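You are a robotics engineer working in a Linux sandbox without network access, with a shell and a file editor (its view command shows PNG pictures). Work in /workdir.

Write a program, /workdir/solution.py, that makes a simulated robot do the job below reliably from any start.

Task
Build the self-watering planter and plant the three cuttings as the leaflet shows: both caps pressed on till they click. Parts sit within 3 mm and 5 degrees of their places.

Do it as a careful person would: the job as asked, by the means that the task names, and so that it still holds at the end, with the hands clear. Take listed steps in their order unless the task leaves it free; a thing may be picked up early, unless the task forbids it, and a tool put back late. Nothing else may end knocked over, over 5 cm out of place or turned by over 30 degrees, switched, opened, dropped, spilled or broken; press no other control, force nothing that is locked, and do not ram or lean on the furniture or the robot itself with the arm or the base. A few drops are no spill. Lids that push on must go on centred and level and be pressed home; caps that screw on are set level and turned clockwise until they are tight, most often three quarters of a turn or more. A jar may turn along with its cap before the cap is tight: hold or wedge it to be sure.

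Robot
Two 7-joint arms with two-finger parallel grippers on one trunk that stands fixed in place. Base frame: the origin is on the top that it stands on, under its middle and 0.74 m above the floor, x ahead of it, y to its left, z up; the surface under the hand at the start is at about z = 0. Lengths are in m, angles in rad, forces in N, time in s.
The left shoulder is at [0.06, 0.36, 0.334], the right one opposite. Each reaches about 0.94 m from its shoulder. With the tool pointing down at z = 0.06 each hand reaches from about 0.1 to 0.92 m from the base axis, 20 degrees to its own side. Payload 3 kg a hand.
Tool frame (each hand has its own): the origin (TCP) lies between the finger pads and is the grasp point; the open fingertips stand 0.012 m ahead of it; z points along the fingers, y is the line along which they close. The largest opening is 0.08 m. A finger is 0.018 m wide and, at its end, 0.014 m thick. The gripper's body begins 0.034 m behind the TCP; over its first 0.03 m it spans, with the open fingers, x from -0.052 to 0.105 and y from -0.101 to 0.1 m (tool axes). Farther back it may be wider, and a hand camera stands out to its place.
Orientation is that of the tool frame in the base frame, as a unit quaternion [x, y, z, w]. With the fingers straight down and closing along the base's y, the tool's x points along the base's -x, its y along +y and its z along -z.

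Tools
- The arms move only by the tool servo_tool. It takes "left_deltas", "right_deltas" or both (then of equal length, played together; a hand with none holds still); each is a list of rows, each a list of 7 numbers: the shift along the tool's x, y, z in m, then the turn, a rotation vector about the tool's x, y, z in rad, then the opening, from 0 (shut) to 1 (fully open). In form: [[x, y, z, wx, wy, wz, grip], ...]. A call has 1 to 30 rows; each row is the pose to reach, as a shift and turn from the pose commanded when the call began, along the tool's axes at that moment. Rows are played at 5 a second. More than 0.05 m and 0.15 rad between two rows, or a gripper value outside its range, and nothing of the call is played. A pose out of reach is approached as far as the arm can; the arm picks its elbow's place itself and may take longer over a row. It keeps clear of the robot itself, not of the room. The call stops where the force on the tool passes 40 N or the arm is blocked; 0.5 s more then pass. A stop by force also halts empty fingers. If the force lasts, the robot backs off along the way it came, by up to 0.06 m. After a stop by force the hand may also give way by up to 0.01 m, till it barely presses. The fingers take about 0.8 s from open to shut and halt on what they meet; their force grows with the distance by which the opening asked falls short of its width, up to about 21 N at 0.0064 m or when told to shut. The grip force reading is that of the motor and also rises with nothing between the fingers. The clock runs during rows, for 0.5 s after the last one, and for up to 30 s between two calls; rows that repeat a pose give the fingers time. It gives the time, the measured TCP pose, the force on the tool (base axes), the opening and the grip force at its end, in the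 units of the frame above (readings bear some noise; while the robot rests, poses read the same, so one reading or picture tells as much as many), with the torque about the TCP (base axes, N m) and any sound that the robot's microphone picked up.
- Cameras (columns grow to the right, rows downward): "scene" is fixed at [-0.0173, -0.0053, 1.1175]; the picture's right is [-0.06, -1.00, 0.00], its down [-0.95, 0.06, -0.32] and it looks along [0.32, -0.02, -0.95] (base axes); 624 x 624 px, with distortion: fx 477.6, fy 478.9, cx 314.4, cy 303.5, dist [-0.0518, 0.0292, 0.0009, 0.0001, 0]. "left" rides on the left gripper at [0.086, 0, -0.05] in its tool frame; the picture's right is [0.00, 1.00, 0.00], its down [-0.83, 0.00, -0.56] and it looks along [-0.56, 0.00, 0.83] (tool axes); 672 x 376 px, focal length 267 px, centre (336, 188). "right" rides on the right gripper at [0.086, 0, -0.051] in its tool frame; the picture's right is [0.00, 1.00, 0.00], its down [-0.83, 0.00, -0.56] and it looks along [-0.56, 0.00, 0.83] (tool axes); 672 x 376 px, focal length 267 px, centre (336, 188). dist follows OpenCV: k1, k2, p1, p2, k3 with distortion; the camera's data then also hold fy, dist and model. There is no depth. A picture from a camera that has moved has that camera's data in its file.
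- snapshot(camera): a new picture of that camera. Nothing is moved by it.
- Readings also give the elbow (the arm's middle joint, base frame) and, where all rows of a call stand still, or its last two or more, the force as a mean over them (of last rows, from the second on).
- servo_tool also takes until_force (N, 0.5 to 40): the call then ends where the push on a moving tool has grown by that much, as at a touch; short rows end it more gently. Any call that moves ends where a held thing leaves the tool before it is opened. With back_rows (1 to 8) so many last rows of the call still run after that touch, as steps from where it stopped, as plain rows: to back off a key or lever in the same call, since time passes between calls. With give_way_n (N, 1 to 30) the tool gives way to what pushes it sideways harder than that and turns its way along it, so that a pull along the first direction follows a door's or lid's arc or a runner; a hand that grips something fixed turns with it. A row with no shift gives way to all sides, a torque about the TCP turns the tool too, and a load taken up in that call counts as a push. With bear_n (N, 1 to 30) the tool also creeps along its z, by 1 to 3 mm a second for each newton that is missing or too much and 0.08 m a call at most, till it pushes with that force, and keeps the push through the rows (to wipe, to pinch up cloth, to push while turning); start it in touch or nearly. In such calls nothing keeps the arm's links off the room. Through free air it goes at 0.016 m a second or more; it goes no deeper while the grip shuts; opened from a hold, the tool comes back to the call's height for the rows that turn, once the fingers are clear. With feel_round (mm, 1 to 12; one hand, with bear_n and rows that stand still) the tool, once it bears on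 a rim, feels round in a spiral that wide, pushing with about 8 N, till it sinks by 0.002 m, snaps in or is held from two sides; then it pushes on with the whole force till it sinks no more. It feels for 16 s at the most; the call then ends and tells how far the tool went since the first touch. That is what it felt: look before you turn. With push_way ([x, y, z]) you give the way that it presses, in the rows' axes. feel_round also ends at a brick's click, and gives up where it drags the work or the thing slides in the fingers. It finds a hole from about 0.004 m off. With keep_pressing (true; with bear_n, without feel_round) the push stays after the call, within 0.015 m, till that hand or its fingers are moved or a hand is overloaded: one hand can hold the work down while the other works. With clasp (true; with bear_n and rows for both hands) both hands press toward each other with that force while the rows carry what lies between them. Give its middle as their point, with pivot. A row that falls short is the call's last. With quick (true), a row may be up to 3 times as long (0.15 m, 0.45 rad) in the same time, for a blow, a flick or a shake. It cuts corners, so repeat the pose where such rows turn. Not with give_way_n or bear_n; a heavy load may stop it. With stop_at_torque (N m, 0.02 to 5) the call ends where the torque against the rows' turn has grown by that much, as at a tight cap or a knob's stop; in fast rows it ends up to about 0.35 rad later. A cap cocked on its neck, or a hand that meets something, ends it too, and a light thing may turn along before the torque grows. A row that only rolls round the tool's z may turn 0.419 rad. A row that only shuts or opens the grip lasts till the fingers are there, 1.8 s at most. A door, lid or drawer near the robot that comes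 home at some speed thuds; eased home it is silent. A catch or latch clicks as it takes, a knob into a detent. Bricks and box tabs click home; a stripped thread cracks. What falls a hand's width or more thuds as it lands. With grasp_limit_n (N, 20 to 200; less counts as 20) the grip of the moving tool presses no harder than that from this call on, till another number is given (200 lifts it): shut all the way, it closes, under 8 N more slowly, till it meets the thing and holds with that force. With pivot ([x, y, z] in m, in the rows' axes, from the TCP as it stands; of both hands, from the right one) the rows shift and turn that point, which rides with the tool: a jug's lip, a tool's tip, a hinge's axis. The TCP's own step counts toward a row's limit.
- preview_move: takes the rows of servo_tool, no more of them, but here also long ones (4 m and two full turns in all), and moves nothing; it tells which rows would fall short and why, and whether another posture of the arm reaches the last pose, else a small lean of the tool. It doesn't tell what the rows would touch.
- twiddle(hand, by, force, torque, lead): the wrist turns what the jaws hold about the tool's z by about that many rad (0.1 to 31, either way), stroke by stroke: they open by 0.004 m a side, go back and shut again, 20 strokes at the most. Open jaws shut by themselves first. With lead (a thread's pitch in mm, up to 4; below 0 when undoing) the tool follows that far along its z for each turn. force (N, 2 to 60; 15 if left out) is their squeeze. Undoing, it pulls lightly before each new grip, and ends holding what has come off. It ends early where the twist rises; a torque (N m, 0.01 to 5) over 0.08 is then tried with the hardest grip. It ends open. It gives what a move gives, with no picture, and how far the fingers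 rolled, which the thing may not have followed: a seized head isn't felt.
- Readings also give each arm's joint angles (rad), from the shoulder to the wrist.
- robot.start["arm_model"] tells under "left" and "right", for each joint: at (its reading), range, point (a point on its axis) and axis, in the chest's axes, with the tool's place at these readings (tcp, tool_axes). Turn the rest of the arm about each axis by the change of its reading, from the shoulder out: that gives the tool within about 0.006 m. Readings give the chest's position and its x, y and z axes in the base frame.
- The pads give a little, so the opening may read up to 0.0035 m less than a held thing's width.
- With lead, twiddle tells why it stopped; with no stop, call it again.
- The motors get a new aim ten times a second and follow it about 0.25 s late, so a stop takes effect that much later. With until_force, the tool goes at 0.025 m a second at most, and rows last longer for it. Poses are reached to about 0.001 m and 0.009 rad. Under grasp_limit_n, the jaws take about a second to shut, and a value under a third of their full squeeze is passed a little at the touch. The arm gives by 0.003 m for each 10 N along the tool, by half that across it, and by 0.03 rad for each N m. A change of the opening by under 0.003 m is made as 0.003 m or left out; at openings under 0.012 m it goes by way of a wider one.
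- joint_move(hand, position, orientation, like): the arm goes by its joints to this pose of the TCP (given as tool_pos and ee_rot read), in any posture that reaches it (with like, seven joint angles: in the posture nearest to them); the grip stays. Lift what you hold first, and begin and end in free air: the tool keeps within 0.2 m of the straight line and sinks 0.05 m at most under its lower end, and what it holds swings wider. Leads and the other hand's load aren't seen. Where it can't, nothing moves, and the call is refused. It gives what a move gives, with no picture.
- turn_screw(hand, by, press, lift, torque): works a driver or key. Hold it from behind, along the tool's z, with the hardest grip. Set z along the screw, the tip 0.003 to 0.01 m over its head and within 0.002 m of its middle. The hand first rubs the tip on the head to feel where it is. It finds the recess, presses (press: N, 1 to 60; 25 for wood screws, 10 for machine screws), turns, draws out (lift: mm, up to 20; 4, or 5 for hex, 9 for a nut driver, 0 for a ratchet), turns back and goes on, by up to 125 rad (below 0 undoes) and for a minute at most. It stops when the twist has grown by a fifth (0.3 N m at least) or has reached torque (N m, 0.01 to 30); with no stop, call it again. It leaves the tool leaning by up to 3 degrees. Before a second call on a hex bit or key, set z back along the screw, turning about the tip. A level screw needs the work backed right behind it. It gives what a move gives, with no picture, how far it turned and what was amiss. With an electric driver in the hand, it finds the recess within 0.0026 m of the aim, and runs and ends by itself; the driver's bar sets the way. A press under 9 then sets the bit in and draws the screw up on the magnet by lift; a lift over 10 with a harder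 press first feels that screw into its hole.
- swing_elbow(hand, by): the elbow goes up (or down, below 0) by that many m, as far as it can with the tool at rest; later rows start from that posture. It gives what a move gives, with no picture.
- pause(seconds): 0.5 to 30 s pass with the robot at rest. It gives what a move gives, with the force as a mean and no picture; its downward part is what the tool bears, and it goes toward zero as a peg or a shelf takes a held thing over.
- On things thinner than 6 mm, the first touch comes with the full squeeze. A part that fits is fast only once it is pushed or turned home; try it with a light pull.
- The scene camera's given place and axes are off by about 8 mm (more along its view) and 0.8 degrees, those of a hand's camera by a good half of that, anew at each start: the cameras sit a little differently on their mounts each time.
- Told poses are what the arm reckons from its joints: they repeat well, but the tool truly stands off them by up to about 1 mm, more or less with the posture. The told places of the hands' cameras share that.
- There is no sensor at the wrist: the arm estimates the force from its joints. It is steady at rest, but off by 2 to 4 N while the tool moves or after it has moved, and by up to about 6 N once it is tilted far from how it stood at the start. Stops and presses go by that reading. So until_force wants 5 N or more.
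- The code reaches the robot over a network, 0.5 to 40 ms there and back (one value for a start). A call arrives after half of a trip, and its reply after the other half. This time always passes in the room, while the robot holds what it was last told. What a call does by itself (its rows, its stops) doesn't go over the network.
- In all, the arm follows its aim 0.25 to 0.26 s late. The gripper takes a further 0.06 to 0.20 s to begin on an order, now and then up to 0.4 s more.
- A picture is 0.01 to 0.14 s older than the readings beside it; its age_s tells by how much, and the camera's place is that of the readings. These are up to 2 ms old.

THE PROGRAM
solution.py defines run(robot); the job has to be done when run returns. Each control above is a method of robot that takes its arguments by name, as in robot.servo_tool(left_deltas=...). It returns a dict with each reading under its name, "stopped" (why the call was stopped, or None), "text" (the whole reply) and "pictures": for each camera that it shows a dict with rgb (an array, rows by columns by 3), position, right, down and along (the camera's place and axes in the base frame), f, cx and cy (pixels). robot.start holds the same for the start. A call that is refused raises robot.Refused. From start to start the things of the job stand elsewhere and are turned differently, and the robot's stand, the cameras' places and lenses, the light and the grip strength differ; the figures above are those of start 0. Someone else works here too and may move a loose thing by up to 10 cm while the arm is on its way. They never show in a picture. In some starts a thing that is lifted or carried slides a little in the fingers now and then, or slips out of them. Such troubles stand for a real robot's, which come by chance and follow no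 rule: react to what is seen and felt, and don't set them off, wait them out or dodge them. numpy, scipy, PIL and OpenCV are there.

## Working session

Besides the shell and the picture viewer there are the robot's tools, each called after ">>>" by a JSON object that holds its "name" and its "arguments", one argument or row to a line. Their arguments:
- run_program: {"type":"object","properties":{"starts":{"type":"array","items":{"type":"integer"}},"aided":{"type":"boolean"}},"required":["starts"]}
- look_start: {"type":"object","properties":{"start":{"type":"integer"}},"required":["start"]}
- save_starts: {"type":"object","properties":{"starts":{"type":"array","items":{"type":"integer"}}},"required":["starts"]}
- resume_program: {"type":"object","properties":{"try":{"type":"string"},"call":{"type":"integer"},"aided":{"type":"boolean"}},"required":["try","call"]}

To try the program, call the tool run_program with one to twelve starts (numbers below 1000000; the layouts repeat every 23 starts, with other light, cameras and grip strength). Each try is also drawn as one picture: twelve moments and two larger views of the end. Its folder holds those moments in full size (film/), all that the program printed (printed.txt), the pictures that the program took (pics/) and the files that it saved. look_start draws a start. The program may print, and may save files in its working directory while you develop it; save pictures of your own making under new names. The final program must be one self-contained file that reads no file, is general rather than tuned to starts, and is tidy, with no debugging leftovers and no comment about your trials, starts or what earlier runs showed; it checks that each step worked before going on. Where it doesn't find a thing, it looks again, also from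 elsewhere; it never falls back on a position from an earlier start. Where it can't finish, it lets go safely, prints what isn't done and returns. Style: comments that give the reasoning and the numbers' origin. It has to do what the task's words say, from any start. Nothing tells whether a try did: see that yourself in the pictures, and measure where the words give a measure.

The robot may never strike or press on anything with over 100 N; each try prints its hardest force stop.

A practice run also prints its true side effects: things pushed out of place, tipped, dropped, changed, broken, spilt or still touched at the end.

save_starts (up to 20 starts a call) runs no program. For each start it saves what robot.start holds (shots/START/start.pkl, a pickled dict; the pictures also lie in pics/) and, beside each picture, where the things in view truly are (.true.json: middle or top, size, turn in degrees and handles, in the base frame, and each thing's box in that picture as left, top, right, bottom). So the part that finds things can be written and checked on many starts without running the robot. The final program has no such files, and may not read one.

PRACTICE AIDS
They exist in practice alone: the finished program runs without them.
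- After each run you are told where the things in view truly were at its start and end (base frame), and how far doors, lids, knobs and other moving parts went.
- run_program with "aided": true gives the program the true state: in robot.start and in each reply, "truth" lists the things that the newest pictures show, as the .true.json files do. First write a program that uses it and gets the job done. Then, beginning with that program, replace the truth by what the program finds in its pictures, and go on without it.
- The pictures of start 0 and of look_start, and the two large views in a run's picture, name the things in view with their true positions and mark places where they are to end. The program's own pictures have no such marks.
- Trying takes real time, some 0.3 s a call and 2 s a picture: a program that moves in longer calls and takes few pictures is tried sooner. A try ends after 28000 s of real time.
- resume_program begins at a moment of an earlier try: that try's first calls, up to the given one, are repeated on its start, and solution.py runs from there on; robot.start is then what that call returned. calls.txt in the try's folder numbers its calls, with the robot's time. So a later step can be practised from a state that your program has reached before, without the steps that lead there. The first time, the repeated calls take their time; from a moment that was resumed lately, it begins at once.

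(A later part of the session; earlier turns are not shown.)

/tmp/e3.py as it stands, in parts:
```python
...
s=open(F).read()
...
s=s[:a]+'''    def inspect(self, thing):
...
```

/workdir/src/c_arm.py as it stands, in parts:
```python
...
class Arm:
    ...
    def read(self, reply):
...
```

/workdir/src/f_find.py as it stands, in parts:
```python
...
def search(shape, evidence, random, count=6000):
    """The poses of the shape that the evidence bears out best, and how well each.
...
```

View /tmp/a.png

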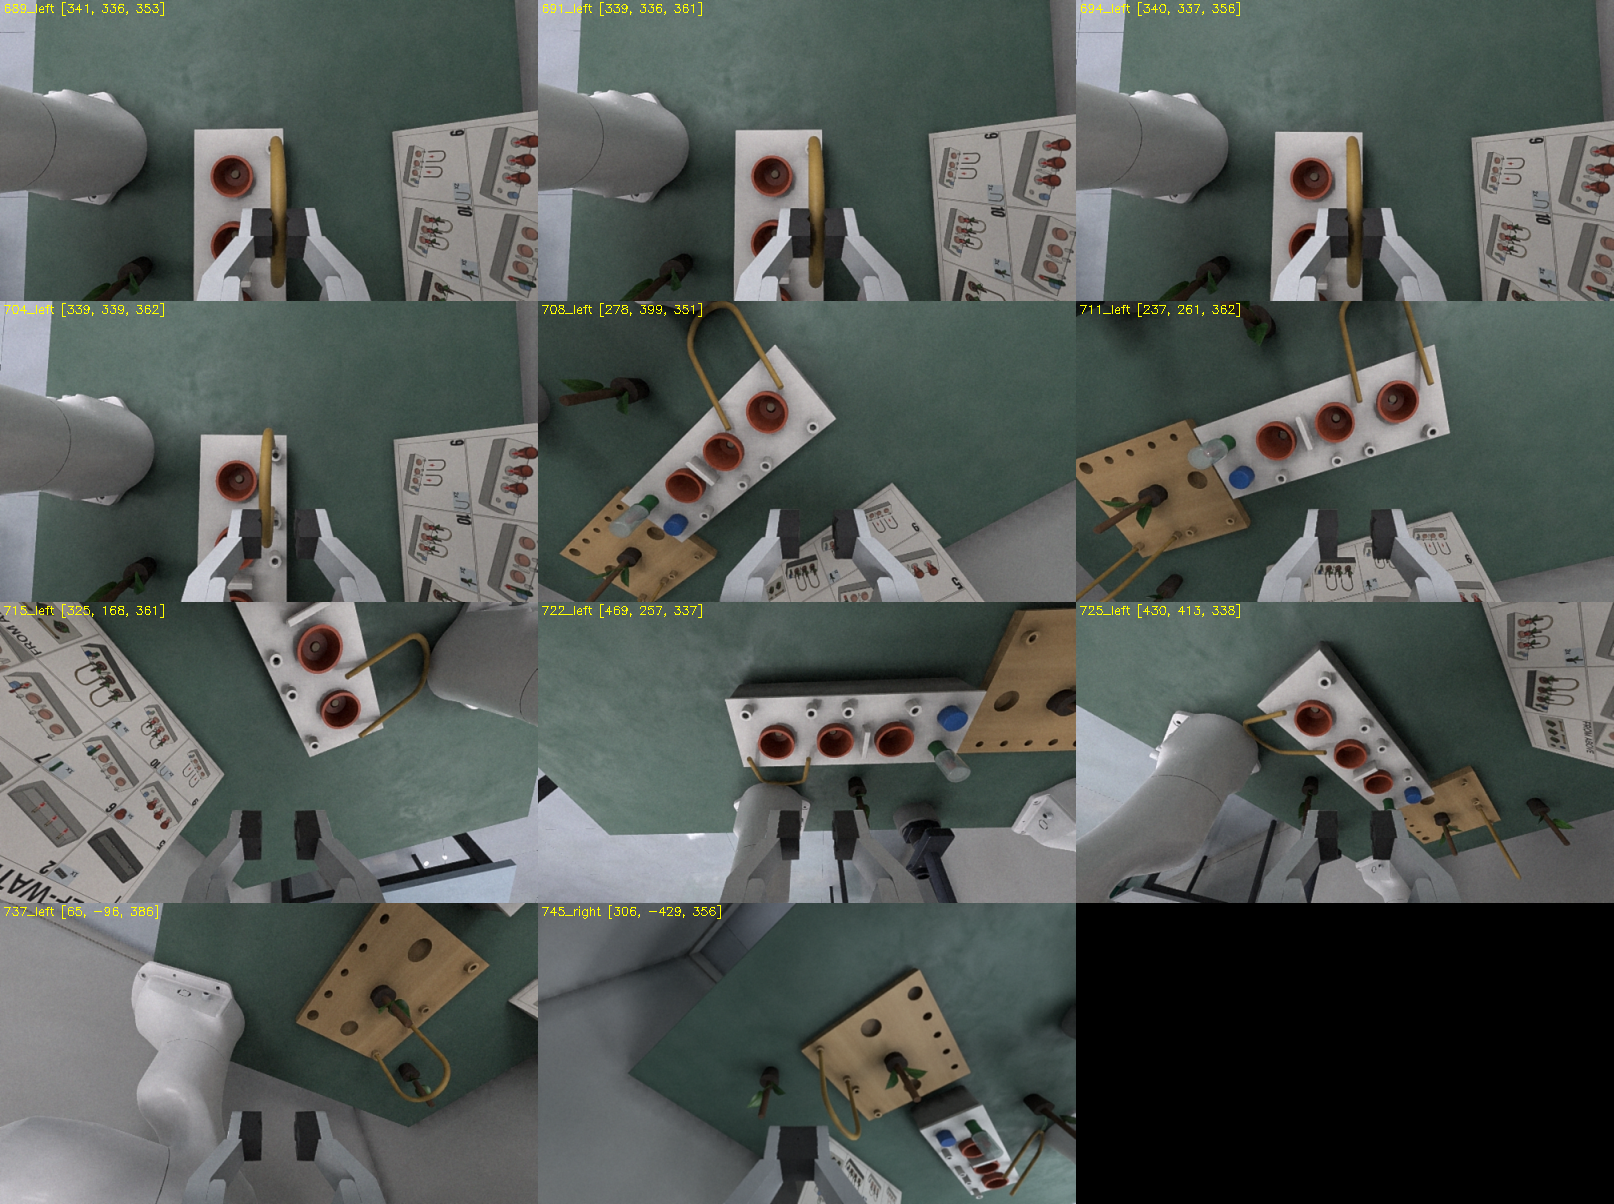

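```bash
cd /workdir; ls runs/*/log.txt | tail -40 | tr '\n' ' '; echo; f=$(ls runs/039_start240/log.txt); grep -n -A28 "PLAN cane arch" $f | cut -c1-170 | head -70; grep -n "ARCH" -A12 src/b_shapes.py | head -60
```

```text
runs/034_start213/log.txt runs/034_start214/log.txt runs/035_start215/log.txt runs/035_start216/log.txt runs/035_start217/log.txt runs/035_start218/log.txt runs/035_start219/log.txt runs/035_start220/log.txt runs/035_start221/log.txt runs/035_start222/log.txt runs/037_start223/log.txt runs/037_start224/log.txt runs/037_start225/log.txt runs/037_start226/log.txt runs/037_start227/log.txt runs/037_start228/log.txt runs/037_start229/log.txt runs/037_start239/log.txt runs/038_start230/log.txt runs/038_start231/log.txt runs/038_start232/log.txt runs/038_start233/log.txt runs/038_start234/log.txt runs/038_start235/log.txt runs/038_start236/log.txt runs/038_start237/log.txt runs/039_start238/log.txt runs/039_start240/log.txt runs/039_start241/log.txt runs/039_start242/log.txt runs/039_start243/log.txt runs/039_start244/log.txt runs/039_start245/log.txt runs/039_start246/log.txt runs/041_start247/log.txt runs/042_start247/log.txt runs/045_start10/log.txt runs/045_start139/log.txt runs/045_start20/log.txt runs/045_start3/log.txt 
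409:[1053s #699] PLAN cane arch left [380.2 -79.5  92.5] g 0 p44y88 p44y-90 0.51 True
410-[1066s #704]   arrived 1 [-0.4 -0.1  0. ] 0.22
411-[1067s #706]   measure cane arch 0.90 204 0.9255716 [-0.1  0.2  0. ] err None
412-[1067s #706]   measure cane arch 0.89 204 0.92549264 [ 0. -0.  0.] err None
413-[1068s #708]   measure cane arch 0.88 255 0.87170106 [-0.4 -0.9 -0.1] err None
414-[1068s #708]   measure cane arch 0.83 458 0.89985204 [ 0.2  0.1 -0. ] err None
415-[1072s #711]   measure cane arch 0.85 750 0.7926603 [-0.1  0.  -0.1] err None
416-[1075s #712]   width 7.20
417-[1077s #714]   hold 0.50 0.94 190 [-0.   0.2  0.1] [-0.2  0.3 -0.1] err None
418-[1089s #718]   arrived 2 [-0.7  0.8  0.5] 0.32
419-[1092s #721]   hold 0.50 0.87 196 [0.1 0.  0.1] [0.  0.7 0.1] err None
420-[1092s #721]   measure deck 0.97 66 0.86760926 [ 1.2 -0.2 -0.1] err None
421-[1094s #724]   hold 0.50 0.90 194 [-0. -0. -0.] [ 0.  -0.2 -0. ] err None
422-[1094s #724]   measure deck 0.99 67 0.93752354 [ 0.2 -0.2 -0. ] err None
423-[1101s #728]   fed True [ 1.1 -1.1 -0. ] [-1.  -0.8  1.2]
424-[1107s #732]   sits cane arch 0.94 266 0.8659589 [ 0.5 -1.  -0.1] 1.59 err None
425-[1107s #732]   TRUE None 1.93
426-[1107s #732]   centre 1.93
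427-[1117s #737]   refed [-0.5  0.   0.4] [-2.4 -0.4  1. ]
428-[1122s #741]   sits cane arch 0.92 280 0.7935133 [-0.1  0.1  1.8] 0.42 err None
429-[1122s #741]   TRUE None 0.62
430:[1124s #742] PLAN cane arch right [ 375.6 -205.8   92.5] g 0 p8y88 p8y90 0.05 True
431-[1135s #747]   arrived 1 [0.1 0.3 0.4] 0.32
432-[1136s #749]   measure cane arch 0.90 215 0.72421736 [ 0.6  0.9 -0.1] err None
433-[1136s #749]   measure cane arch 0.91 214 0.72543836 [-0.   0.1 -0.1] err None
434-[1138s #751]   measure cane arch 0.93 263 0.7860428 [-0.   1.1 -0.1] err None
435-[1138s #751]   measure cane arch 0.91 477 0.76253456 [ 0.   0.1 -0.2] err None
436-[1142s #754]   measure cane arch 0.93 822 0.7427738 [-0.   0.1 -0.3] err None
437-[1144s #755]   width 7.00
438-[1146s #757]   hold 0.50 0.93 242 [0.1 0.1 0.4] [ 0.1  0.9 -0.1] err None
439-[1152s #760]   arrived 1 [ 0.2 -0.7 -0. ] 0.24
440-[1155s #763]   hold 0.50 0.95 240 [0.1 0.  0.1] [ 0.  -0.1  0. ] err None
441-[1155s #763]   measure deck 1.00 123 0.7568493 [0.2 0.5 0.6] err None
442-[1157s #766]   hold 0.50 0.97 235 [-0.   0.   0.1] [-0.  -0.2  0. ] err None
443-[1157s #766]   measure deck 1.00 122 0.7691879 [-0.   0.3  0.6] err None
444-[1163s #770]   fed True [-0.5  1.4 19.1] [ 1.3  1.3 -0.3]
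445-[1181s #771]   felt [ 0.4 -0.4 -2.5] [0.2 5.  8.9]
446-[1187s #775]   sits cane arch 0.75 326 0.58901256 [ 0.  -0.4 -0.6] 1.17 err None
447-[1187s #775]   TRUE None 1.66
448-[1187s #775]   centre 1.66
449-[1197s #780]   refed [ 1.2 -0.  -0.3] [0.9 1.2 0. ]
450-[1203s #784]   sits cane arch 0.85 269 0.5837329 [-0.1  0.1 -1.2] 1.11 err None
451-[1203s #784]   TRUE None 1.82
452-[1203s #784]   centre 1.82
453-[1212s #789]   refed [-0.4  0.8 -0.9] [-0.5  1.7  3.1]
454-[1218s #793]   sits cane arch 0.73 271 0.5495288 [-0.5  0.3  1.6] 1.72 err None
455-[1218s #793]   TRUE None 1.93
456-[1218s #793]   centre 1.93
457-[1228s #798]   refed [-0.6  0.8  1.6] [-1.   2.6 -0.1]
458-[1234s #802]   sits cane arch 0.87 272 0.5710194 [ 0.3  0.3 -0.3] 1.17 err None
196:ARCH_PLACES = [(-105, 46), (35, 46)]
197:ARCH_SOCKETS = [(x + leg, y) for x, y in ARCH_PLACES for leg in (-45, 45)]
198-
199-TROUGH = Shape("trough", "grey", [
200-    block((-175, 175), (-57, 57), (0, 5)),
201-    block((-180, 180), (-62.5, -57), (0, 60)), block((-180, 180), (57, 62.5), (0, 60)),
202-    block((-180, -174.5), (-57, 57), (0, 60)), block((174.5, 180), (-57, 57), (0, 60)),
203-    *[lathed((0, 11), (20, 11), at=place) for place in POT_PLACES]], marks=[
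204-    *[circle_mark((*place, 20), 11.2, 1) for place in POT_PLACES],
205-    *[circle_mark((*place, 20), 6.4, -1) for place in POT_PLACES],
206-    circle_mark((*GAUGE_PLACE, 18), 17.2, 1), circle_mark((*GAUGE_PLACE, 18), 11.6, -1)], outlined=False)
207-
208-DECK_TOP = 12       # over the lower edge of the lip that drops into the trough
209-DECK = Shape("deck", "white", [
--
213:    *[lathed((DECK_TOP, 8), (32, 8), at=place) for place in ARCH_SOCKETS]], marks=[
214-    *[line_mark((-176, side * 62.5, DECK_TOP), (176, side * 62.5, DECK_TOP), (0, side, 0), 60)
215-      for side in (-1, 1)],
216-    *[line_mark((side * 180, -59, DECK_TOP), (side * 180, 59, DECK_TOP), (side, 0, 0), 24)
217-      for side in (-1, 1)],
218-    *[circle_mark((*place, DECK_TOP), 24, -1) for place in POT_PLACES],
219-    circle_mark((*GAUGE_PLACE, DECK_TOP), 11.5, -1), circle_mark((*FILLER_PLACE, 25), 6.5, -1),
220:    *[circle_mark((*place, 32), 4.3, -1) for place in ARCH_SOCKETS]],
221-    grips=[Grip((20, -3, 27), 8, (-2, 6), closing=(1, 0, 0))], turns=1, outlined=False,
222-    solid=lambda points: cdist(points[:, :2], [*POT_PLACES, GAUGE_PLACE]).min(1) > 27)
223-
224-WICK = Shape("wick", "cream", [lathed((0, 5), (1, 6), (35, 6), (36, 5))],
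225-             marks=[circle_mark((0, 0, 36), 5.2, 0)],
226-             grips=[Grip((0, 0, 29), 12, (-11, 10)), end_grip(36)])
227-FILLER_CAP = Shape("filler cap", "blue", [lathed((0, 16), (18, 16), (19.4, 15.4), (20, 14))],
228-                   grips=[Grip((0, 0, 14), 32, (-4, 7)), end_grip(20)])
229-POT = Shape("pot", "clay", [lathed((0, 20), (26, 23.5)), lathed((26, 28), (40, 28))],
230-            marks=[circle_mark((0, 0, 40), 24.5, -1)],
231-            grips=[Grip((0, 0, 38), 56, (-5, 5))])
232-# The tube is held just under its collar, where the pads lie on it over their whole height.
--
244:ARCH_LINE = [(-45, 0, 0), *[(-45 * np.cos(a), 0, 126 + 45 * np.sin(a))
245-                            for a in np.linspace(0, np.pi, 11)], (45, 0, 0)]
246:ARCH = Shape("cane arch", "cane", [rod(a, b, 4) for a, b in zip(ARCH_LINE, ARCH_LINE[1:])], grips=[
247-    Grip((0, 0, 170), 8, (-2, 2), along=(1, 0, 0), closing=(0, 1, 0)),
248-    *[Grip((x, 0, 110), 8, (-30, 10), cost=1) for x in (-45, 45)]], turns=2)
249-# Points round the edge of each leaf, from its stalk, and two on its midrib.
250-LOWER_LEAF = [
251-    (7.3, 2.9, 46.7), (7.9, -5.5, 47.4), (11.1, -11.1, 52.7), (16.4, -11.2, 57.9),
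252-    (20.7, -9.8, 62.4), (25.4, -6.4, 65.4), (31.3, -1.7, 68.7), (37.9, 4.1, 72.1),
253-    (31.4, 9, 68.7), (24.2, 14.5, 64.9), (20.6, 16.3, 61.9), (15, 18, 56.9),
254-    (10.7, 17.3, 52.6), (8.3, 12.3, 48), (17.4, 3.4, 55.1), (26.7, 3.6, 62.6)]
255-UPPER_LEAF = [
256-    (-6.2, -5.2, 60.9), (-9.2, 5.5, 63), (-11.9, 9.1, 67.9), (-15.5, 8.7, 73.7),
257-    (-20.7, 5.5, 78.3), (-24.5, 0.9, 82), (-29.4, -5.2, 85.3), (-34.7, -12.1, 88.1),
258-    (-28.6, -15.1, 84.3), (-21.7, -18.4, 79.8), (-17.5, -19.4, 77.1), (-11.8, -20.8, 70.9),
```

```bash
cd /workdir && cat src/c_arm.py | sed -n 95,228p; cat dev/r_resume.py dev/r_short.py dev/r_run.py
```

```text
    def posture(self, poses, swing=0.0):
        """Elbow-up joint angles for the poses, the third joint at swing, and whether they reach."""
        poses = poses.reshape(-1, 4, 4)
        wrist = poses[:, :3, 3] - 0.2 * poses[:, :3, 2] - self.base
        sign = np.sign(self.axes[0, 2])     # the two arms count their turns in opposite senses
        bearing = np.arctan2(wrist[:, 1], wrist[:, 0])
        seeds = np.tile([0, 0, 0, 2.2, 0, 1.3, 0], (len(poses), 1))
        seeds[:, 0], seeds[:, 2] = sign * bearing - swing, swing
        seeds[:, 6] = sign * (bearing - np.arctan2(-poses[:, 0, 1], poses[:, 1, 1]))
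        joints, reached = self.solve(poses, seeds, rounds=20)
        middle = self.limits[6].mean()
        joints[:, 6] = middle + wrapped(joints[:, 6] - middle)
        return joints, reached

    def slack(self, joints):
        """How far each joint is from the nearer end of its range."""
        return np.minimum(joints - self.limits[:, 0], self.limits[:, 1] - joints)

    def link_balls(self, joints):
        """Tool poses, and the middles of the balls (see BALLS) that stand for the links."""
        poses, points, axes = self.forward(joints)
        shoulder, upper, elbow, wrist = (points[:, j] for j in (1, 2, 3, 4))
        along = axes[:, 4] * np.sign(np.sum(axes[:, 4] * (wrist - elbow), 1, keepdims=True))
        return poses, np.stack([
            shoulder + 0.07 * axes[:, 1], shoulder - 0.07 * axes[:, 1],
            0.6 * shoulder + 0.4 * upper, 0.3 * shoulder + 0.7 * upper,
            elbow + 0.055 * axes[:, 3], elbow - 0.055 * axes[:, 3],
            wrist - 0.31 * along, wrist - 0.22 * along,
            wrist - 0.11 * along + 0.07 * axes[:, 5], wrist - 0.11 * along - 0.07 * axes[:, 5],
            wrist + 0.075 * axes[:, 5], wrist - 0.075 * axes[:, 5],
            wrist, *[poses[:, :3, 3] - back * poses[:, :3, 2] for back in (0.247, 0.197, 0.152)],
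        ], 1)

    # -- moves

    def read(self, reply):
        rotation = Rotation.from_quat(reply[f"{self.side}_ee_rot"]).as_matrix()
        self.pose = pose_of(reply[f"{self.side}_tool_pos"], rotation)
        self.joints = np.array(reply[f"{self.side}_joint angles"])
        self.force = np.array(reply[f"{self.side}_force"])
        self.width = reply[f"{self.side}_gripper_width"]
        self.snapped |= bool(re.search(r"heard:.*(snap|click)", reply["text"]))
        self.reply = reply

    def note_mount(self, picture):
        """The camera's told pose in the tool frame, as a mean that evens out the readings' noise."""
        self.mounts.append(inverse(self.pose) @ camera_pose(picture))
        self.mount = trued(np.mean(self.mounts[:12], 0))

    def rows(self, poses):
        back = inverse(self.aim)
        steps = [back @ pose for pose in poses]
        grip = self.opening / FULL_OPENING
        return {f"{self.side}_deltas": [
            [*s[:3, 3].tolist(), *rotation_vector(s[:3, :3]).tolist(), grip] for s in steps]}

    def play(self, poses, **options):
        """One call of servo_tool. Returns why it ended early, or None."""
        self.read(self.robot.servo_tool(**self.rows(poses), **options))
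        stopped = self.reply["stopped"]
        if not stopped and "out of reach" in self.reply["text"]:
            stopped = "out of reach"
        strayed = np.linalg.norm(self.pose[:3, 3] - poses[-1][:3, 3]) > 0.004
        self.aim = self.pose if stopped or strayed or "bear_n" in options else poses[-1]
        if stopped and "left the tool" in stopped:
            raise Slip(self)
        return stopped

    def heed(self, stopped):
        """On a way that should be free, any early end is trouble."""
        if stopped:
            raise Slip(self) if "left the tool" in stopped else Blocked(f"the {self.side} hand was stopped: {stopped}")

    def move(self, *poses, pace=1.0):
        """Through the poses, at this share of the top speed, easing in and out so that what is
        held does not turn in the pads."""
        knots = [self.aim, *poses]
        lengths = [max(*np.divide(gap_between(a, b), (ROW_SHIFT, ROW_TURN)), 1e-9) for a, b in zip(knots, knots[1:])]
        marks = np.r_[0, np.cumsum(lengths)] / pace
        # Long ways are cut into equal calls, each with half-speed first and last rows, and one
        # more in which the arm comes to rest.
        calls = int(np.ceil(marks[-1] / (ROWS_PER_CALL - 2)))
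        for call in range(calls):
            steps = np.r_[0.5, np.ones(int(np.ceil(marks[-1] / calls)) - 1), 0.5, 0]
            shares = (call + np.cumsum(steps) / steps.sum()) / calls
            places = np.interp(shares * marks[-1], marks, np.arange(len(knots)))
            whole = np.minimum(places.astype(int), len(knots) - 2)
            self.heed(self.play([between(knots[k], knots[k + 1], place - k) for k, place in zip(whole, places)]))

    def creep(self, shift, stride, force):
        """Along the shift, stride a row, till the tool is pushed back with force. True if it was."""
        count = int(np.ceil(np.linalg.norm(shift) / stride))
        poses = [moved(self.aim, shift * k / count) for k in range(1, count + 1)]
        for first in range(0, count, ROWS_PER_CALL):
            stopped = self.play(poses[first:first + ROWS_PER_CALL], until_force=force)
            if stopped:
                self.heed(stopped == "out of reach" and stopped)
                return True
        return False

    def lower(self, by, stride, force):
        return self.creep(-by * UP, stride, force)

    def swing(self, like):
        """To this posture in a straight line of the joints, so that the elbow goes the planned way
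        too. Where such a move is refused, rows take the tool along the same way."""
        poses = self.forward(np.linspace(self.joints, like, 12))[0]
        try:
            self.read(self.robot.joint_move(
                hand=self.side, position=poses[-1, :3, 3].tolist(), like=like.tolist(),
                orientation=Rotation.from_matrix(poses[-1, :3, :3]).as_quat().tolist()))
        except self.robot.Refused:
            self.move(*poses[1:], pace=0.7)
        else:
            self.aim = self.pose
            if np.abs(self.joints - like).max() > 0.08: note('  posture', self.side, (self.joints - like) / DEG, like)  # DEV
            self.heed(self.reply["stopped"])

    def follow(self, postures):
        """Through the postures. If something is in the way, the arm goes back the way it came."""
        for start, end in zip([self.joints, *postures], postures):
            swings = np.linspace(start, end, int(np.abs(end - start).max() / LONGEST_SWING) + 2)
            for before, like in zip(swings, swings[1:]):
                try:
                    self.swing(like)
                except Blocked:
                    self.swing(before)
                    raise

    def set_opening(self, opening, **options):
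        """The fingers take up to 0.6 s to begin and 0.8 s for their whole way: 7 rows."""
        self.opening = float(np.clip(opening, 0, FULL_OPENING))
        self.play([self.aim] * 7, **options)
# a resumed start has no pictures
_run0 = run
def run(robot):
    st = dict(robot.start); st['pictures'] = dict(st.get('pictures') or {})
    for side in ('left', 'right'):
        if side not in st['pictures']: st['pictures'][side] = robot.snapshot(camera=side)['pictures'][side]
    robot.start = st
    _run0(robot)
# stop after the first few steps
_adv = Builder.advance
def advance(self, step):
    if self.steps.index(step) >= Dev.upto: raise DeadEnd('dev stop')
    _adv(self, step)
Builder.advance = advance
Dev.upto = 3
_run = run
def run(robot):
    t0 = time.process_time()
    try: _run(Spy(robot))
    except Exception: note(traceback.format_exc()); print(Dev.lines[-1][-900:])
    note('cpu', time.process_time() - t0, 'MB', Dev.mem()); dump()
```

```bash
cd /workdir && cat > /tmp/arch.py <<'E'
import glob,re,collections
n=0; seqs=[]
for f in sorted(glob.glob('/workdir/runs/0[23]*_start*/log.txt')):
    if int(f.split('/')[3][:3])<28: continue
    L=open(f).read().split('\n'); cur=None
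    for l in L:
        if 'PLAN' in l:
            if cur: seqs.append(cur)
            cur=[f.split('/')[3], l.split('PLAN')[1].split('] ')[1][:26]] if 'PLAN cane arch' in l else None
        elif cur is not None:
            m=re.search(r'\[(\d+)s #\d+\]\s+(fed|felt|early touch|TROUBLE)(.*)',l)
            if m: cur.append(m.group(2)+re.sub(r'\s+',' ',m.group(3))[:48])
    if cur: seqs.append(cur)
print(len(seqs), collections.Counter(sum(s.startswith('felt') for s in q) for q in seqs))
for q in seqs:
    if sum(s.startswith('felt') for s in q)>=1: print(q[0][4:],q[1],'|',' | '.join(x.split('] [')[0] if x.startswith('fed') else x for x in q[2:]))
E
./py /tmp/arch.py
```

```text
133 Counter({0: 97, 1: 36})
start64 g 0 p2y-90 p2y90 0.05 True | fed True [ 0.4 0.7 21.4 | felt [ 2.5 3. -0.5] [ 0.6 2. -0.4]
start69 g 0 p2y90 p2y90 0.04 True | fed True [ 0.5 0.9 19.7 | felt [ 1.9 0.6 -1.7] [-0.6 4.3 6.7]
start78 g 0 p45y90 p45y90 0.56 Tru | fed True [ 0.1 0.7 20.6 | felt [ 1.9 0.1 -0.6] [-2.7 -0.5 2.4]
start78 g 0 p15y-90 p15y90 0.09 Tr | fed True [-0.2 -0.1 18.8 | felt [ 1.5 1.9 -1. ] [-2.1 -2.9 6.5]
start82 g 0 p17y-89 p17y90 0.53 Tr | fed True [-0.1 0.6 19.9 | felt [-0.3 -0.6 -0.4] [-0.7 0.9 0.7]
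start82 g 0 p5y90 p5y90 0.03 True | fed True [ 0.4 0.2 19.  | felt [-0. 0.3 -1.3] [-2. -0.4 7.6]
start3 g 0 p44y90 p44y89 0.49 Tru | fed True [ 0.1 0.4 18.3 | felt [ 2.6 -1.1 -1.8] [2. 0.2 0.6] | TROUBLE no grip is to be had on the cane arch | TROUBLE no grip is to be had on the cane arch | TROUBLE no grip is to be had on the cane arch | TROUBLE no grip is to be had on the cane arch | TROUBLE no grip is to be had on the cane arch | TROUBLE no grip is to be had on the cane arch
start5 g 0 p9y90 p9y90 0.05 True | fed True [ 0.3 0.9 18.6 | felt [-0.4 -0.7 -2.7] [-0.8 3.1 9.7]
start13 g 0 p18y-90 p17y-90 0.14 T | fed True [-0.2 -0.9 20.  | felt [ 0.8 -0.5 -0.6] [0.8 0.9 1.9]
start9 g 0 p47y90 p47y90 0.53 Tru | fed True [-0.4 -0.4 20.6 | felt [0. 0.3 0.1] [-0.7 1.8 3.1]
start207 g 0 p4y90 p4y90 0.04 True | fed True [-1. 0.4 19.6 | felt [ 2. 0.9 -1.1] [-0.6 -1.1 0.3]
start207 g 0 p9y90 p9y90 0.03 True | fed True [ 0.5 0.6 20.1 | felt [ 1. 0.4 -0.4] [-0.5 0.1 -0.3]
start208 g 0 p5y90 p5y90 0.04 True | fed True [-0.3 0.7 19.1 | felt [-0.8 -0.1 -0.6] [ 1.2 -5. 7.7]
start213 g 0 p5y90 p5y90 0.03 True | fed True [ 0.3 -0.8 20.7 | felt [ 3.1 -0.1 -0.5] [0.5 2. 0.1]
start218 g 0 p7y90 p7y90 0.03 True | fed True [ 0.4 0.1 19.8 | felt [ 1.9 -0.6 -0.7] [0. 0.1 2.1]
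start219 g 0 p0y90 p0y91 0.06 True | fed True [ 0.1 0.2 19.3 | felt [-0.5 -1.3 -0.8] [2.8 2.1 6.7]
start220 g 0 p4y90 p4y90 0.02 True | fed True [ 0.3 0.7 20.4 | felt [ 1.3 -0. -0.2] [1.8 2.2 2.9]
start220 g 0 p6y90 p6y90 0.03 True | fed True [-0.2 0.7 21.  | felt [-0.8 -0. -0.2] [ 2.2 2.5 -0.7]
start221 g 0 p4y90 p4y90 0.05 True | fed True [ 0.3 0.5 19.3 | felt [-1.2 -0.2 -1.5] [-0.5 4.3 9.5]
start223 g 0 p4y90 p4y90 0.04 True | fed True [-0. 0.1 20.9 | felt [ 0.9 2.3 -0.7] [-0.7 -4.5 10.7]
start223 g 0 p10y89 p10y90 0.10 Tru | fed True [-0.2 1.3 19.6 | felt [ 0.6 1.7 -2. ] [-0.1 -4.8 9.7]
start226 g 0 p7y89 p7y90 0.08 True | fed True [ 0.7 0.6 19.6 | felt [ 2.2 0.6 -1.1] [ 2.2 -0.4 3. ]
start239 g 1 p23y82 p-67y-179 6.18  | fed True [ 0.1 0.3 19.6 | felt [ 0.8 -1.1 -0.5] [ 0. -1.4 2.8]
start231 g 0 p38y90 p38y-90 0.43 Tr | fed True [ 0.6 -0. 3.3 | felt [0.5 1.2 2.6] [-1.1 -3.3 8.2]
start231 g 0 p2y90 p2y90 0.05 True | fed True [ 0.8 -0.7 20.3 | felt [ 0.4 -2.3 0.3] [-0.6 0.3 2. ]
start234 g 0 p2y90 p2y90 0.03 True | fed True [ 0.6 1.4 20.5 | felt [-0.9 0.8 -1. ] [1.3 1.6 9.6]
start234 g 0 p1y90 p1y90 0.03 True | fed True [ 0.7 -0.2 20.7 | felt [ 2.1 -1.6 0.2] [0.4 1.5 3. ]
start236 g 0 p4y90 p4y90 0.07 True | fed True [-0.3 -0.1 19.1 | felt [ 1.4 1.4 -2.4] [-1.2 -5.5 9. ]
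start237 g 0 p10y87 p10y90 0.04 Tru | fed True [-0.7 0.8 21.3 | felt [-0.2 -1. 0.6] [-0.8 -1.6 -0.3]
start238 g 0 p9y-90 p9y90 0.07 True | fed True [ 1. 0.1 20.5 | felt [-0.8 1.8 0.5] [ 0.3 1.3 -0.2]
start240 g 0 p8y88 p8y90 0.05 True | fed True [-0.5 1.4 19.1 | felt [ 0.4 -0.4 -2.5] [0.2 5. 8.9]
start241 g 0 p1y90 p1y90 0.03 True | fed True [ 1.5 1.5 19.2 | felt [ 2.1 0.3 -1.5] [-0.8 -0.5 0.7]
start242 g 0 p4y90 p4y90 0.08 True | fed True [ 0.3 0.5 19.3 | felt [ 1.1 -0.5 -0.9] [ 0.7 -1.1 1.5]
start242 g 0 p4y-90 p4y90 0.05 True | fed True [ 0.4 -0.5 18.7 | felt [ 1.3 -1.1 -0.4] [ 1.9 -2.9 0.6]
start243 g 0 p3y90 p3y90 0.06 True | fed True [ 0. 0.8 19.4 | felt [ 1.8 0.8 -3.4] [-0.7 2.1 6. ]
start243 g 0 p9y89 p9y90 0.05 True | fed True [-0.7 1.2 18.9 | felt [-2.4 0.4 -1.3] [-0.3 1.5 1.7]
```

```bash
cd /workdir && cat > solution.py <<'E'
import numpy as np, json
def show(robot, tag, r):
    print(tag, r.get('left_tool_pos'), r.get('left_ee_rot'), r.get('left_force'), r.get('left_gripper_width'), r.get('stopped'))
    s = robot.snapshot(camera='left')
    for t in s.get('truth') or []:
        if 'arch' in json.dumps(t) or 'deck' in json.dumps(t): print('   ', json.dumps(t)[:260])
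def run(robot):
    print(robot.start['text'][:900])
    show(robot, 'start', robot.start)
    robot.snapshot(camera='right'); robot.snapshot(camera='scene')
    r = robot.servo_tool(left_deltas=[[0,0,-0.004*k,0,0,0,0] for k in range(1,10)]+[[0,0,-0.036,0,0,0,0]]*2)
    show(robot, 'lifted', r)
E
```

```text
(no output)
```

>>> {"name": "resume_program", "arguments": {
  "try": "046_start255",
  "call": 646,
  "aided": true
}}

```text
start 255: the program ran to its end; ended at 1041 s after 5 calls; force stops 0; side effects: planter arch1 is still touched; picture: runs/047_start255/film.png
truly, at the start (base frame, m): planter deck middle [0.4, 0.496, 0.018], turned 0.0 degrees; wick middle [0.132, -0.057, 0.018], turned -101.0 degrees; inner pot middle [0.414, 0.262, 0.02], turned 30.0 degrees; pothos cutting middle [0.128, 0.163, 0.06], turned -4.0 degrees; wick middle [0.539, -0.087, 0.018], turned 0.0 degrees; inner pot middle [0.422, 0.38, 0.02], turned -178.0 degrees; pothos cutting middle [0.321, -0.146, 0.065], turned -5.0 degrees; wick middle [0.07, -0.228, 0.018], turned 77.0 degrees; inner pot middle [0.489, 0.081, 0.02], turned -166.0 degrees; pothos cutting middle [0.534, -0.259, 0.06], turned 145.0 degrees; gauge tube middle [0.098, 0.042, 0.048], turned 172.0 degrees; gauge float middle [0.235, -0.19, 0.058], turned -90.0 degrees; cane arch middle [0.415, -0.082, 0.092], turned -90.0 degrees; cane arch middle [0.415, -0.207, 0.092], turned -90.0 degrees; filler cap middle [0.339, 0.637, 0.01], turned -70.0 degrees; leaflet middle [0.652, 0.174, 0.133], turned -88.0 degrees
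truly, at the end (base frame, m): planter deck middle [0.296, 0.199, 0.071], turned -90.0 degrees; wick middle [0.287, 0.315, 0.026], turned -124.0 degrees; inner pot middle [0.288, 0.314, 0.06], turned 47.0 degrees; pothos cutting middle [0.128, 0.163, 0.06], turned -4.0 degrees; wick middle [0.287, 0.224, 0.026], turned 93.0 degrees; inner pot middle [0.288, 0.224, 0.06], turned 57.0 degrees; pothos cutting middle [0.321, -0.146, 0.065], turned -5.0 degrees; wick middle [0.287, 0.135, 0.026], turned 0.0 degrees; inner pot middle [0.287, 0.133, 0.06], turned -72.0 degrees; pothos cutting middle [0.534, -0.259, 0.06], turned 145.0 degrees; gauge tube middle [0.268, 0.059, 0.056], turned -25.0 degrees; gauge float middle [0.267, 0.059, 0.065], turned 175.0 degrees; cane arch middle [0.337, 0.294, 0.182], turned 90.0 degrees; cane arch middle [0.415, -0.207, 0.092], turned -90.0 degrees; filler cap middle [0.323, 0.059, 0.077], turned -130.0 degrees; gauge cap middle [0.268, 0.06, 0.115], turned -82.0 degrees
time_s: 1038.1
left_tool_pos: [0.3406, 0.3018, 0.2416]
left_ee_rot: [0.668, 0.672, 0.224, -0.228]
left_force: [1.3, 3.3, 9.2]
left_mean force: [0.8, 2.94, 8.42]
left_wrist_torque: [-0.37, 0.16, 0.06]
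left_gripper_width: 0.007
left_finger_force: 44.1
left_joint angles: [0.578, -0.487, -0.047, 2.817, -0.597, 1.255, -0.705]
left_elbow: [-0.0011, 0.4039, 0.6519]
right_tool_pos: [0.3602, -0.3599, 0.7199]
right_ee_rot: [-0.001, 1.0, -0.001, -0.001]
right_force: [-1.1, 0.1, 1.2]
right_mean force: [-1.02, 0.15, 1.15]
right_wrist_torque: [-0.04, -0.21, 0.26]
right_gripper_width: 0.0
right_finger_force: 33.5
right_joint angles: [0.002, -0.468, 0.0, 1.478, -0.003, 2.133, 0.0]
right_elbow: [-0.0091, -0.3601, 0.6529]
left joints allow a turn about the tool's z of: [3.491, -3.665]
the left tool went since the first touch: [-0.0001, 0.0017, -0.0008]
chest position: [-0.0, 0.0001, 0.3339]
chest axes: [[
start [0.3406, 0.3018, 0.2416] [0.668, 0.672, 0.224, -0.228] [1.3, 3.3, 9.2] 0.007 None
    {"name": "planter deck", "centre": [0.296, 0.199, 0.071], "size": [0.36, 0.125, 0.036], "yaw": -90.0, "tilt": 0, "foot_top_z": [0.053, 0.089]}
    {"name": "cane arch", "centre": [0.339, 0.31, 0.156], "size": [0.1, 0.008, 0.175], "yaw": 90.0, "tilt": 5, "foot_top_z": [0.065, 0.247]}
    {"name": "cane arch", "centre": [0.415, -0.207, 0.092], "size": [0.1, 0.008, 0.175], "yaw": -90.0, "tilt": 0, "foot_top_z": [0.005, 0.18]}
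lifted [0.3402, 0.2801, 0.2676] [0.667, 0.671, 0.226, -0.23] [0.9, 1.8, 1.5] 0.007 None
    {"name": "planter deck", "centre": [0.296, 0.199, 0.071], "size": [0.36, 0.125, 0.036], "yaw": -90.0, "tilt": 0, "foot_top_z": [0.053, 0.089]}
    {"name": "cane arch", "centre": [0.337, 0.294, 0.182], "size": [0.1, 0.008, 0.175], "yaw": 90.0, "tilt": 8, "foot_top_z": [0.089, 0.276]}
    {"name": "cane arch", "centre": [0.415, -0.207, 0.092], "size": [0.1, 0.008, 0.175], "yaw": -90.0, "tilt": 0, "foot_top_z": [0.005, 0.18]}
```

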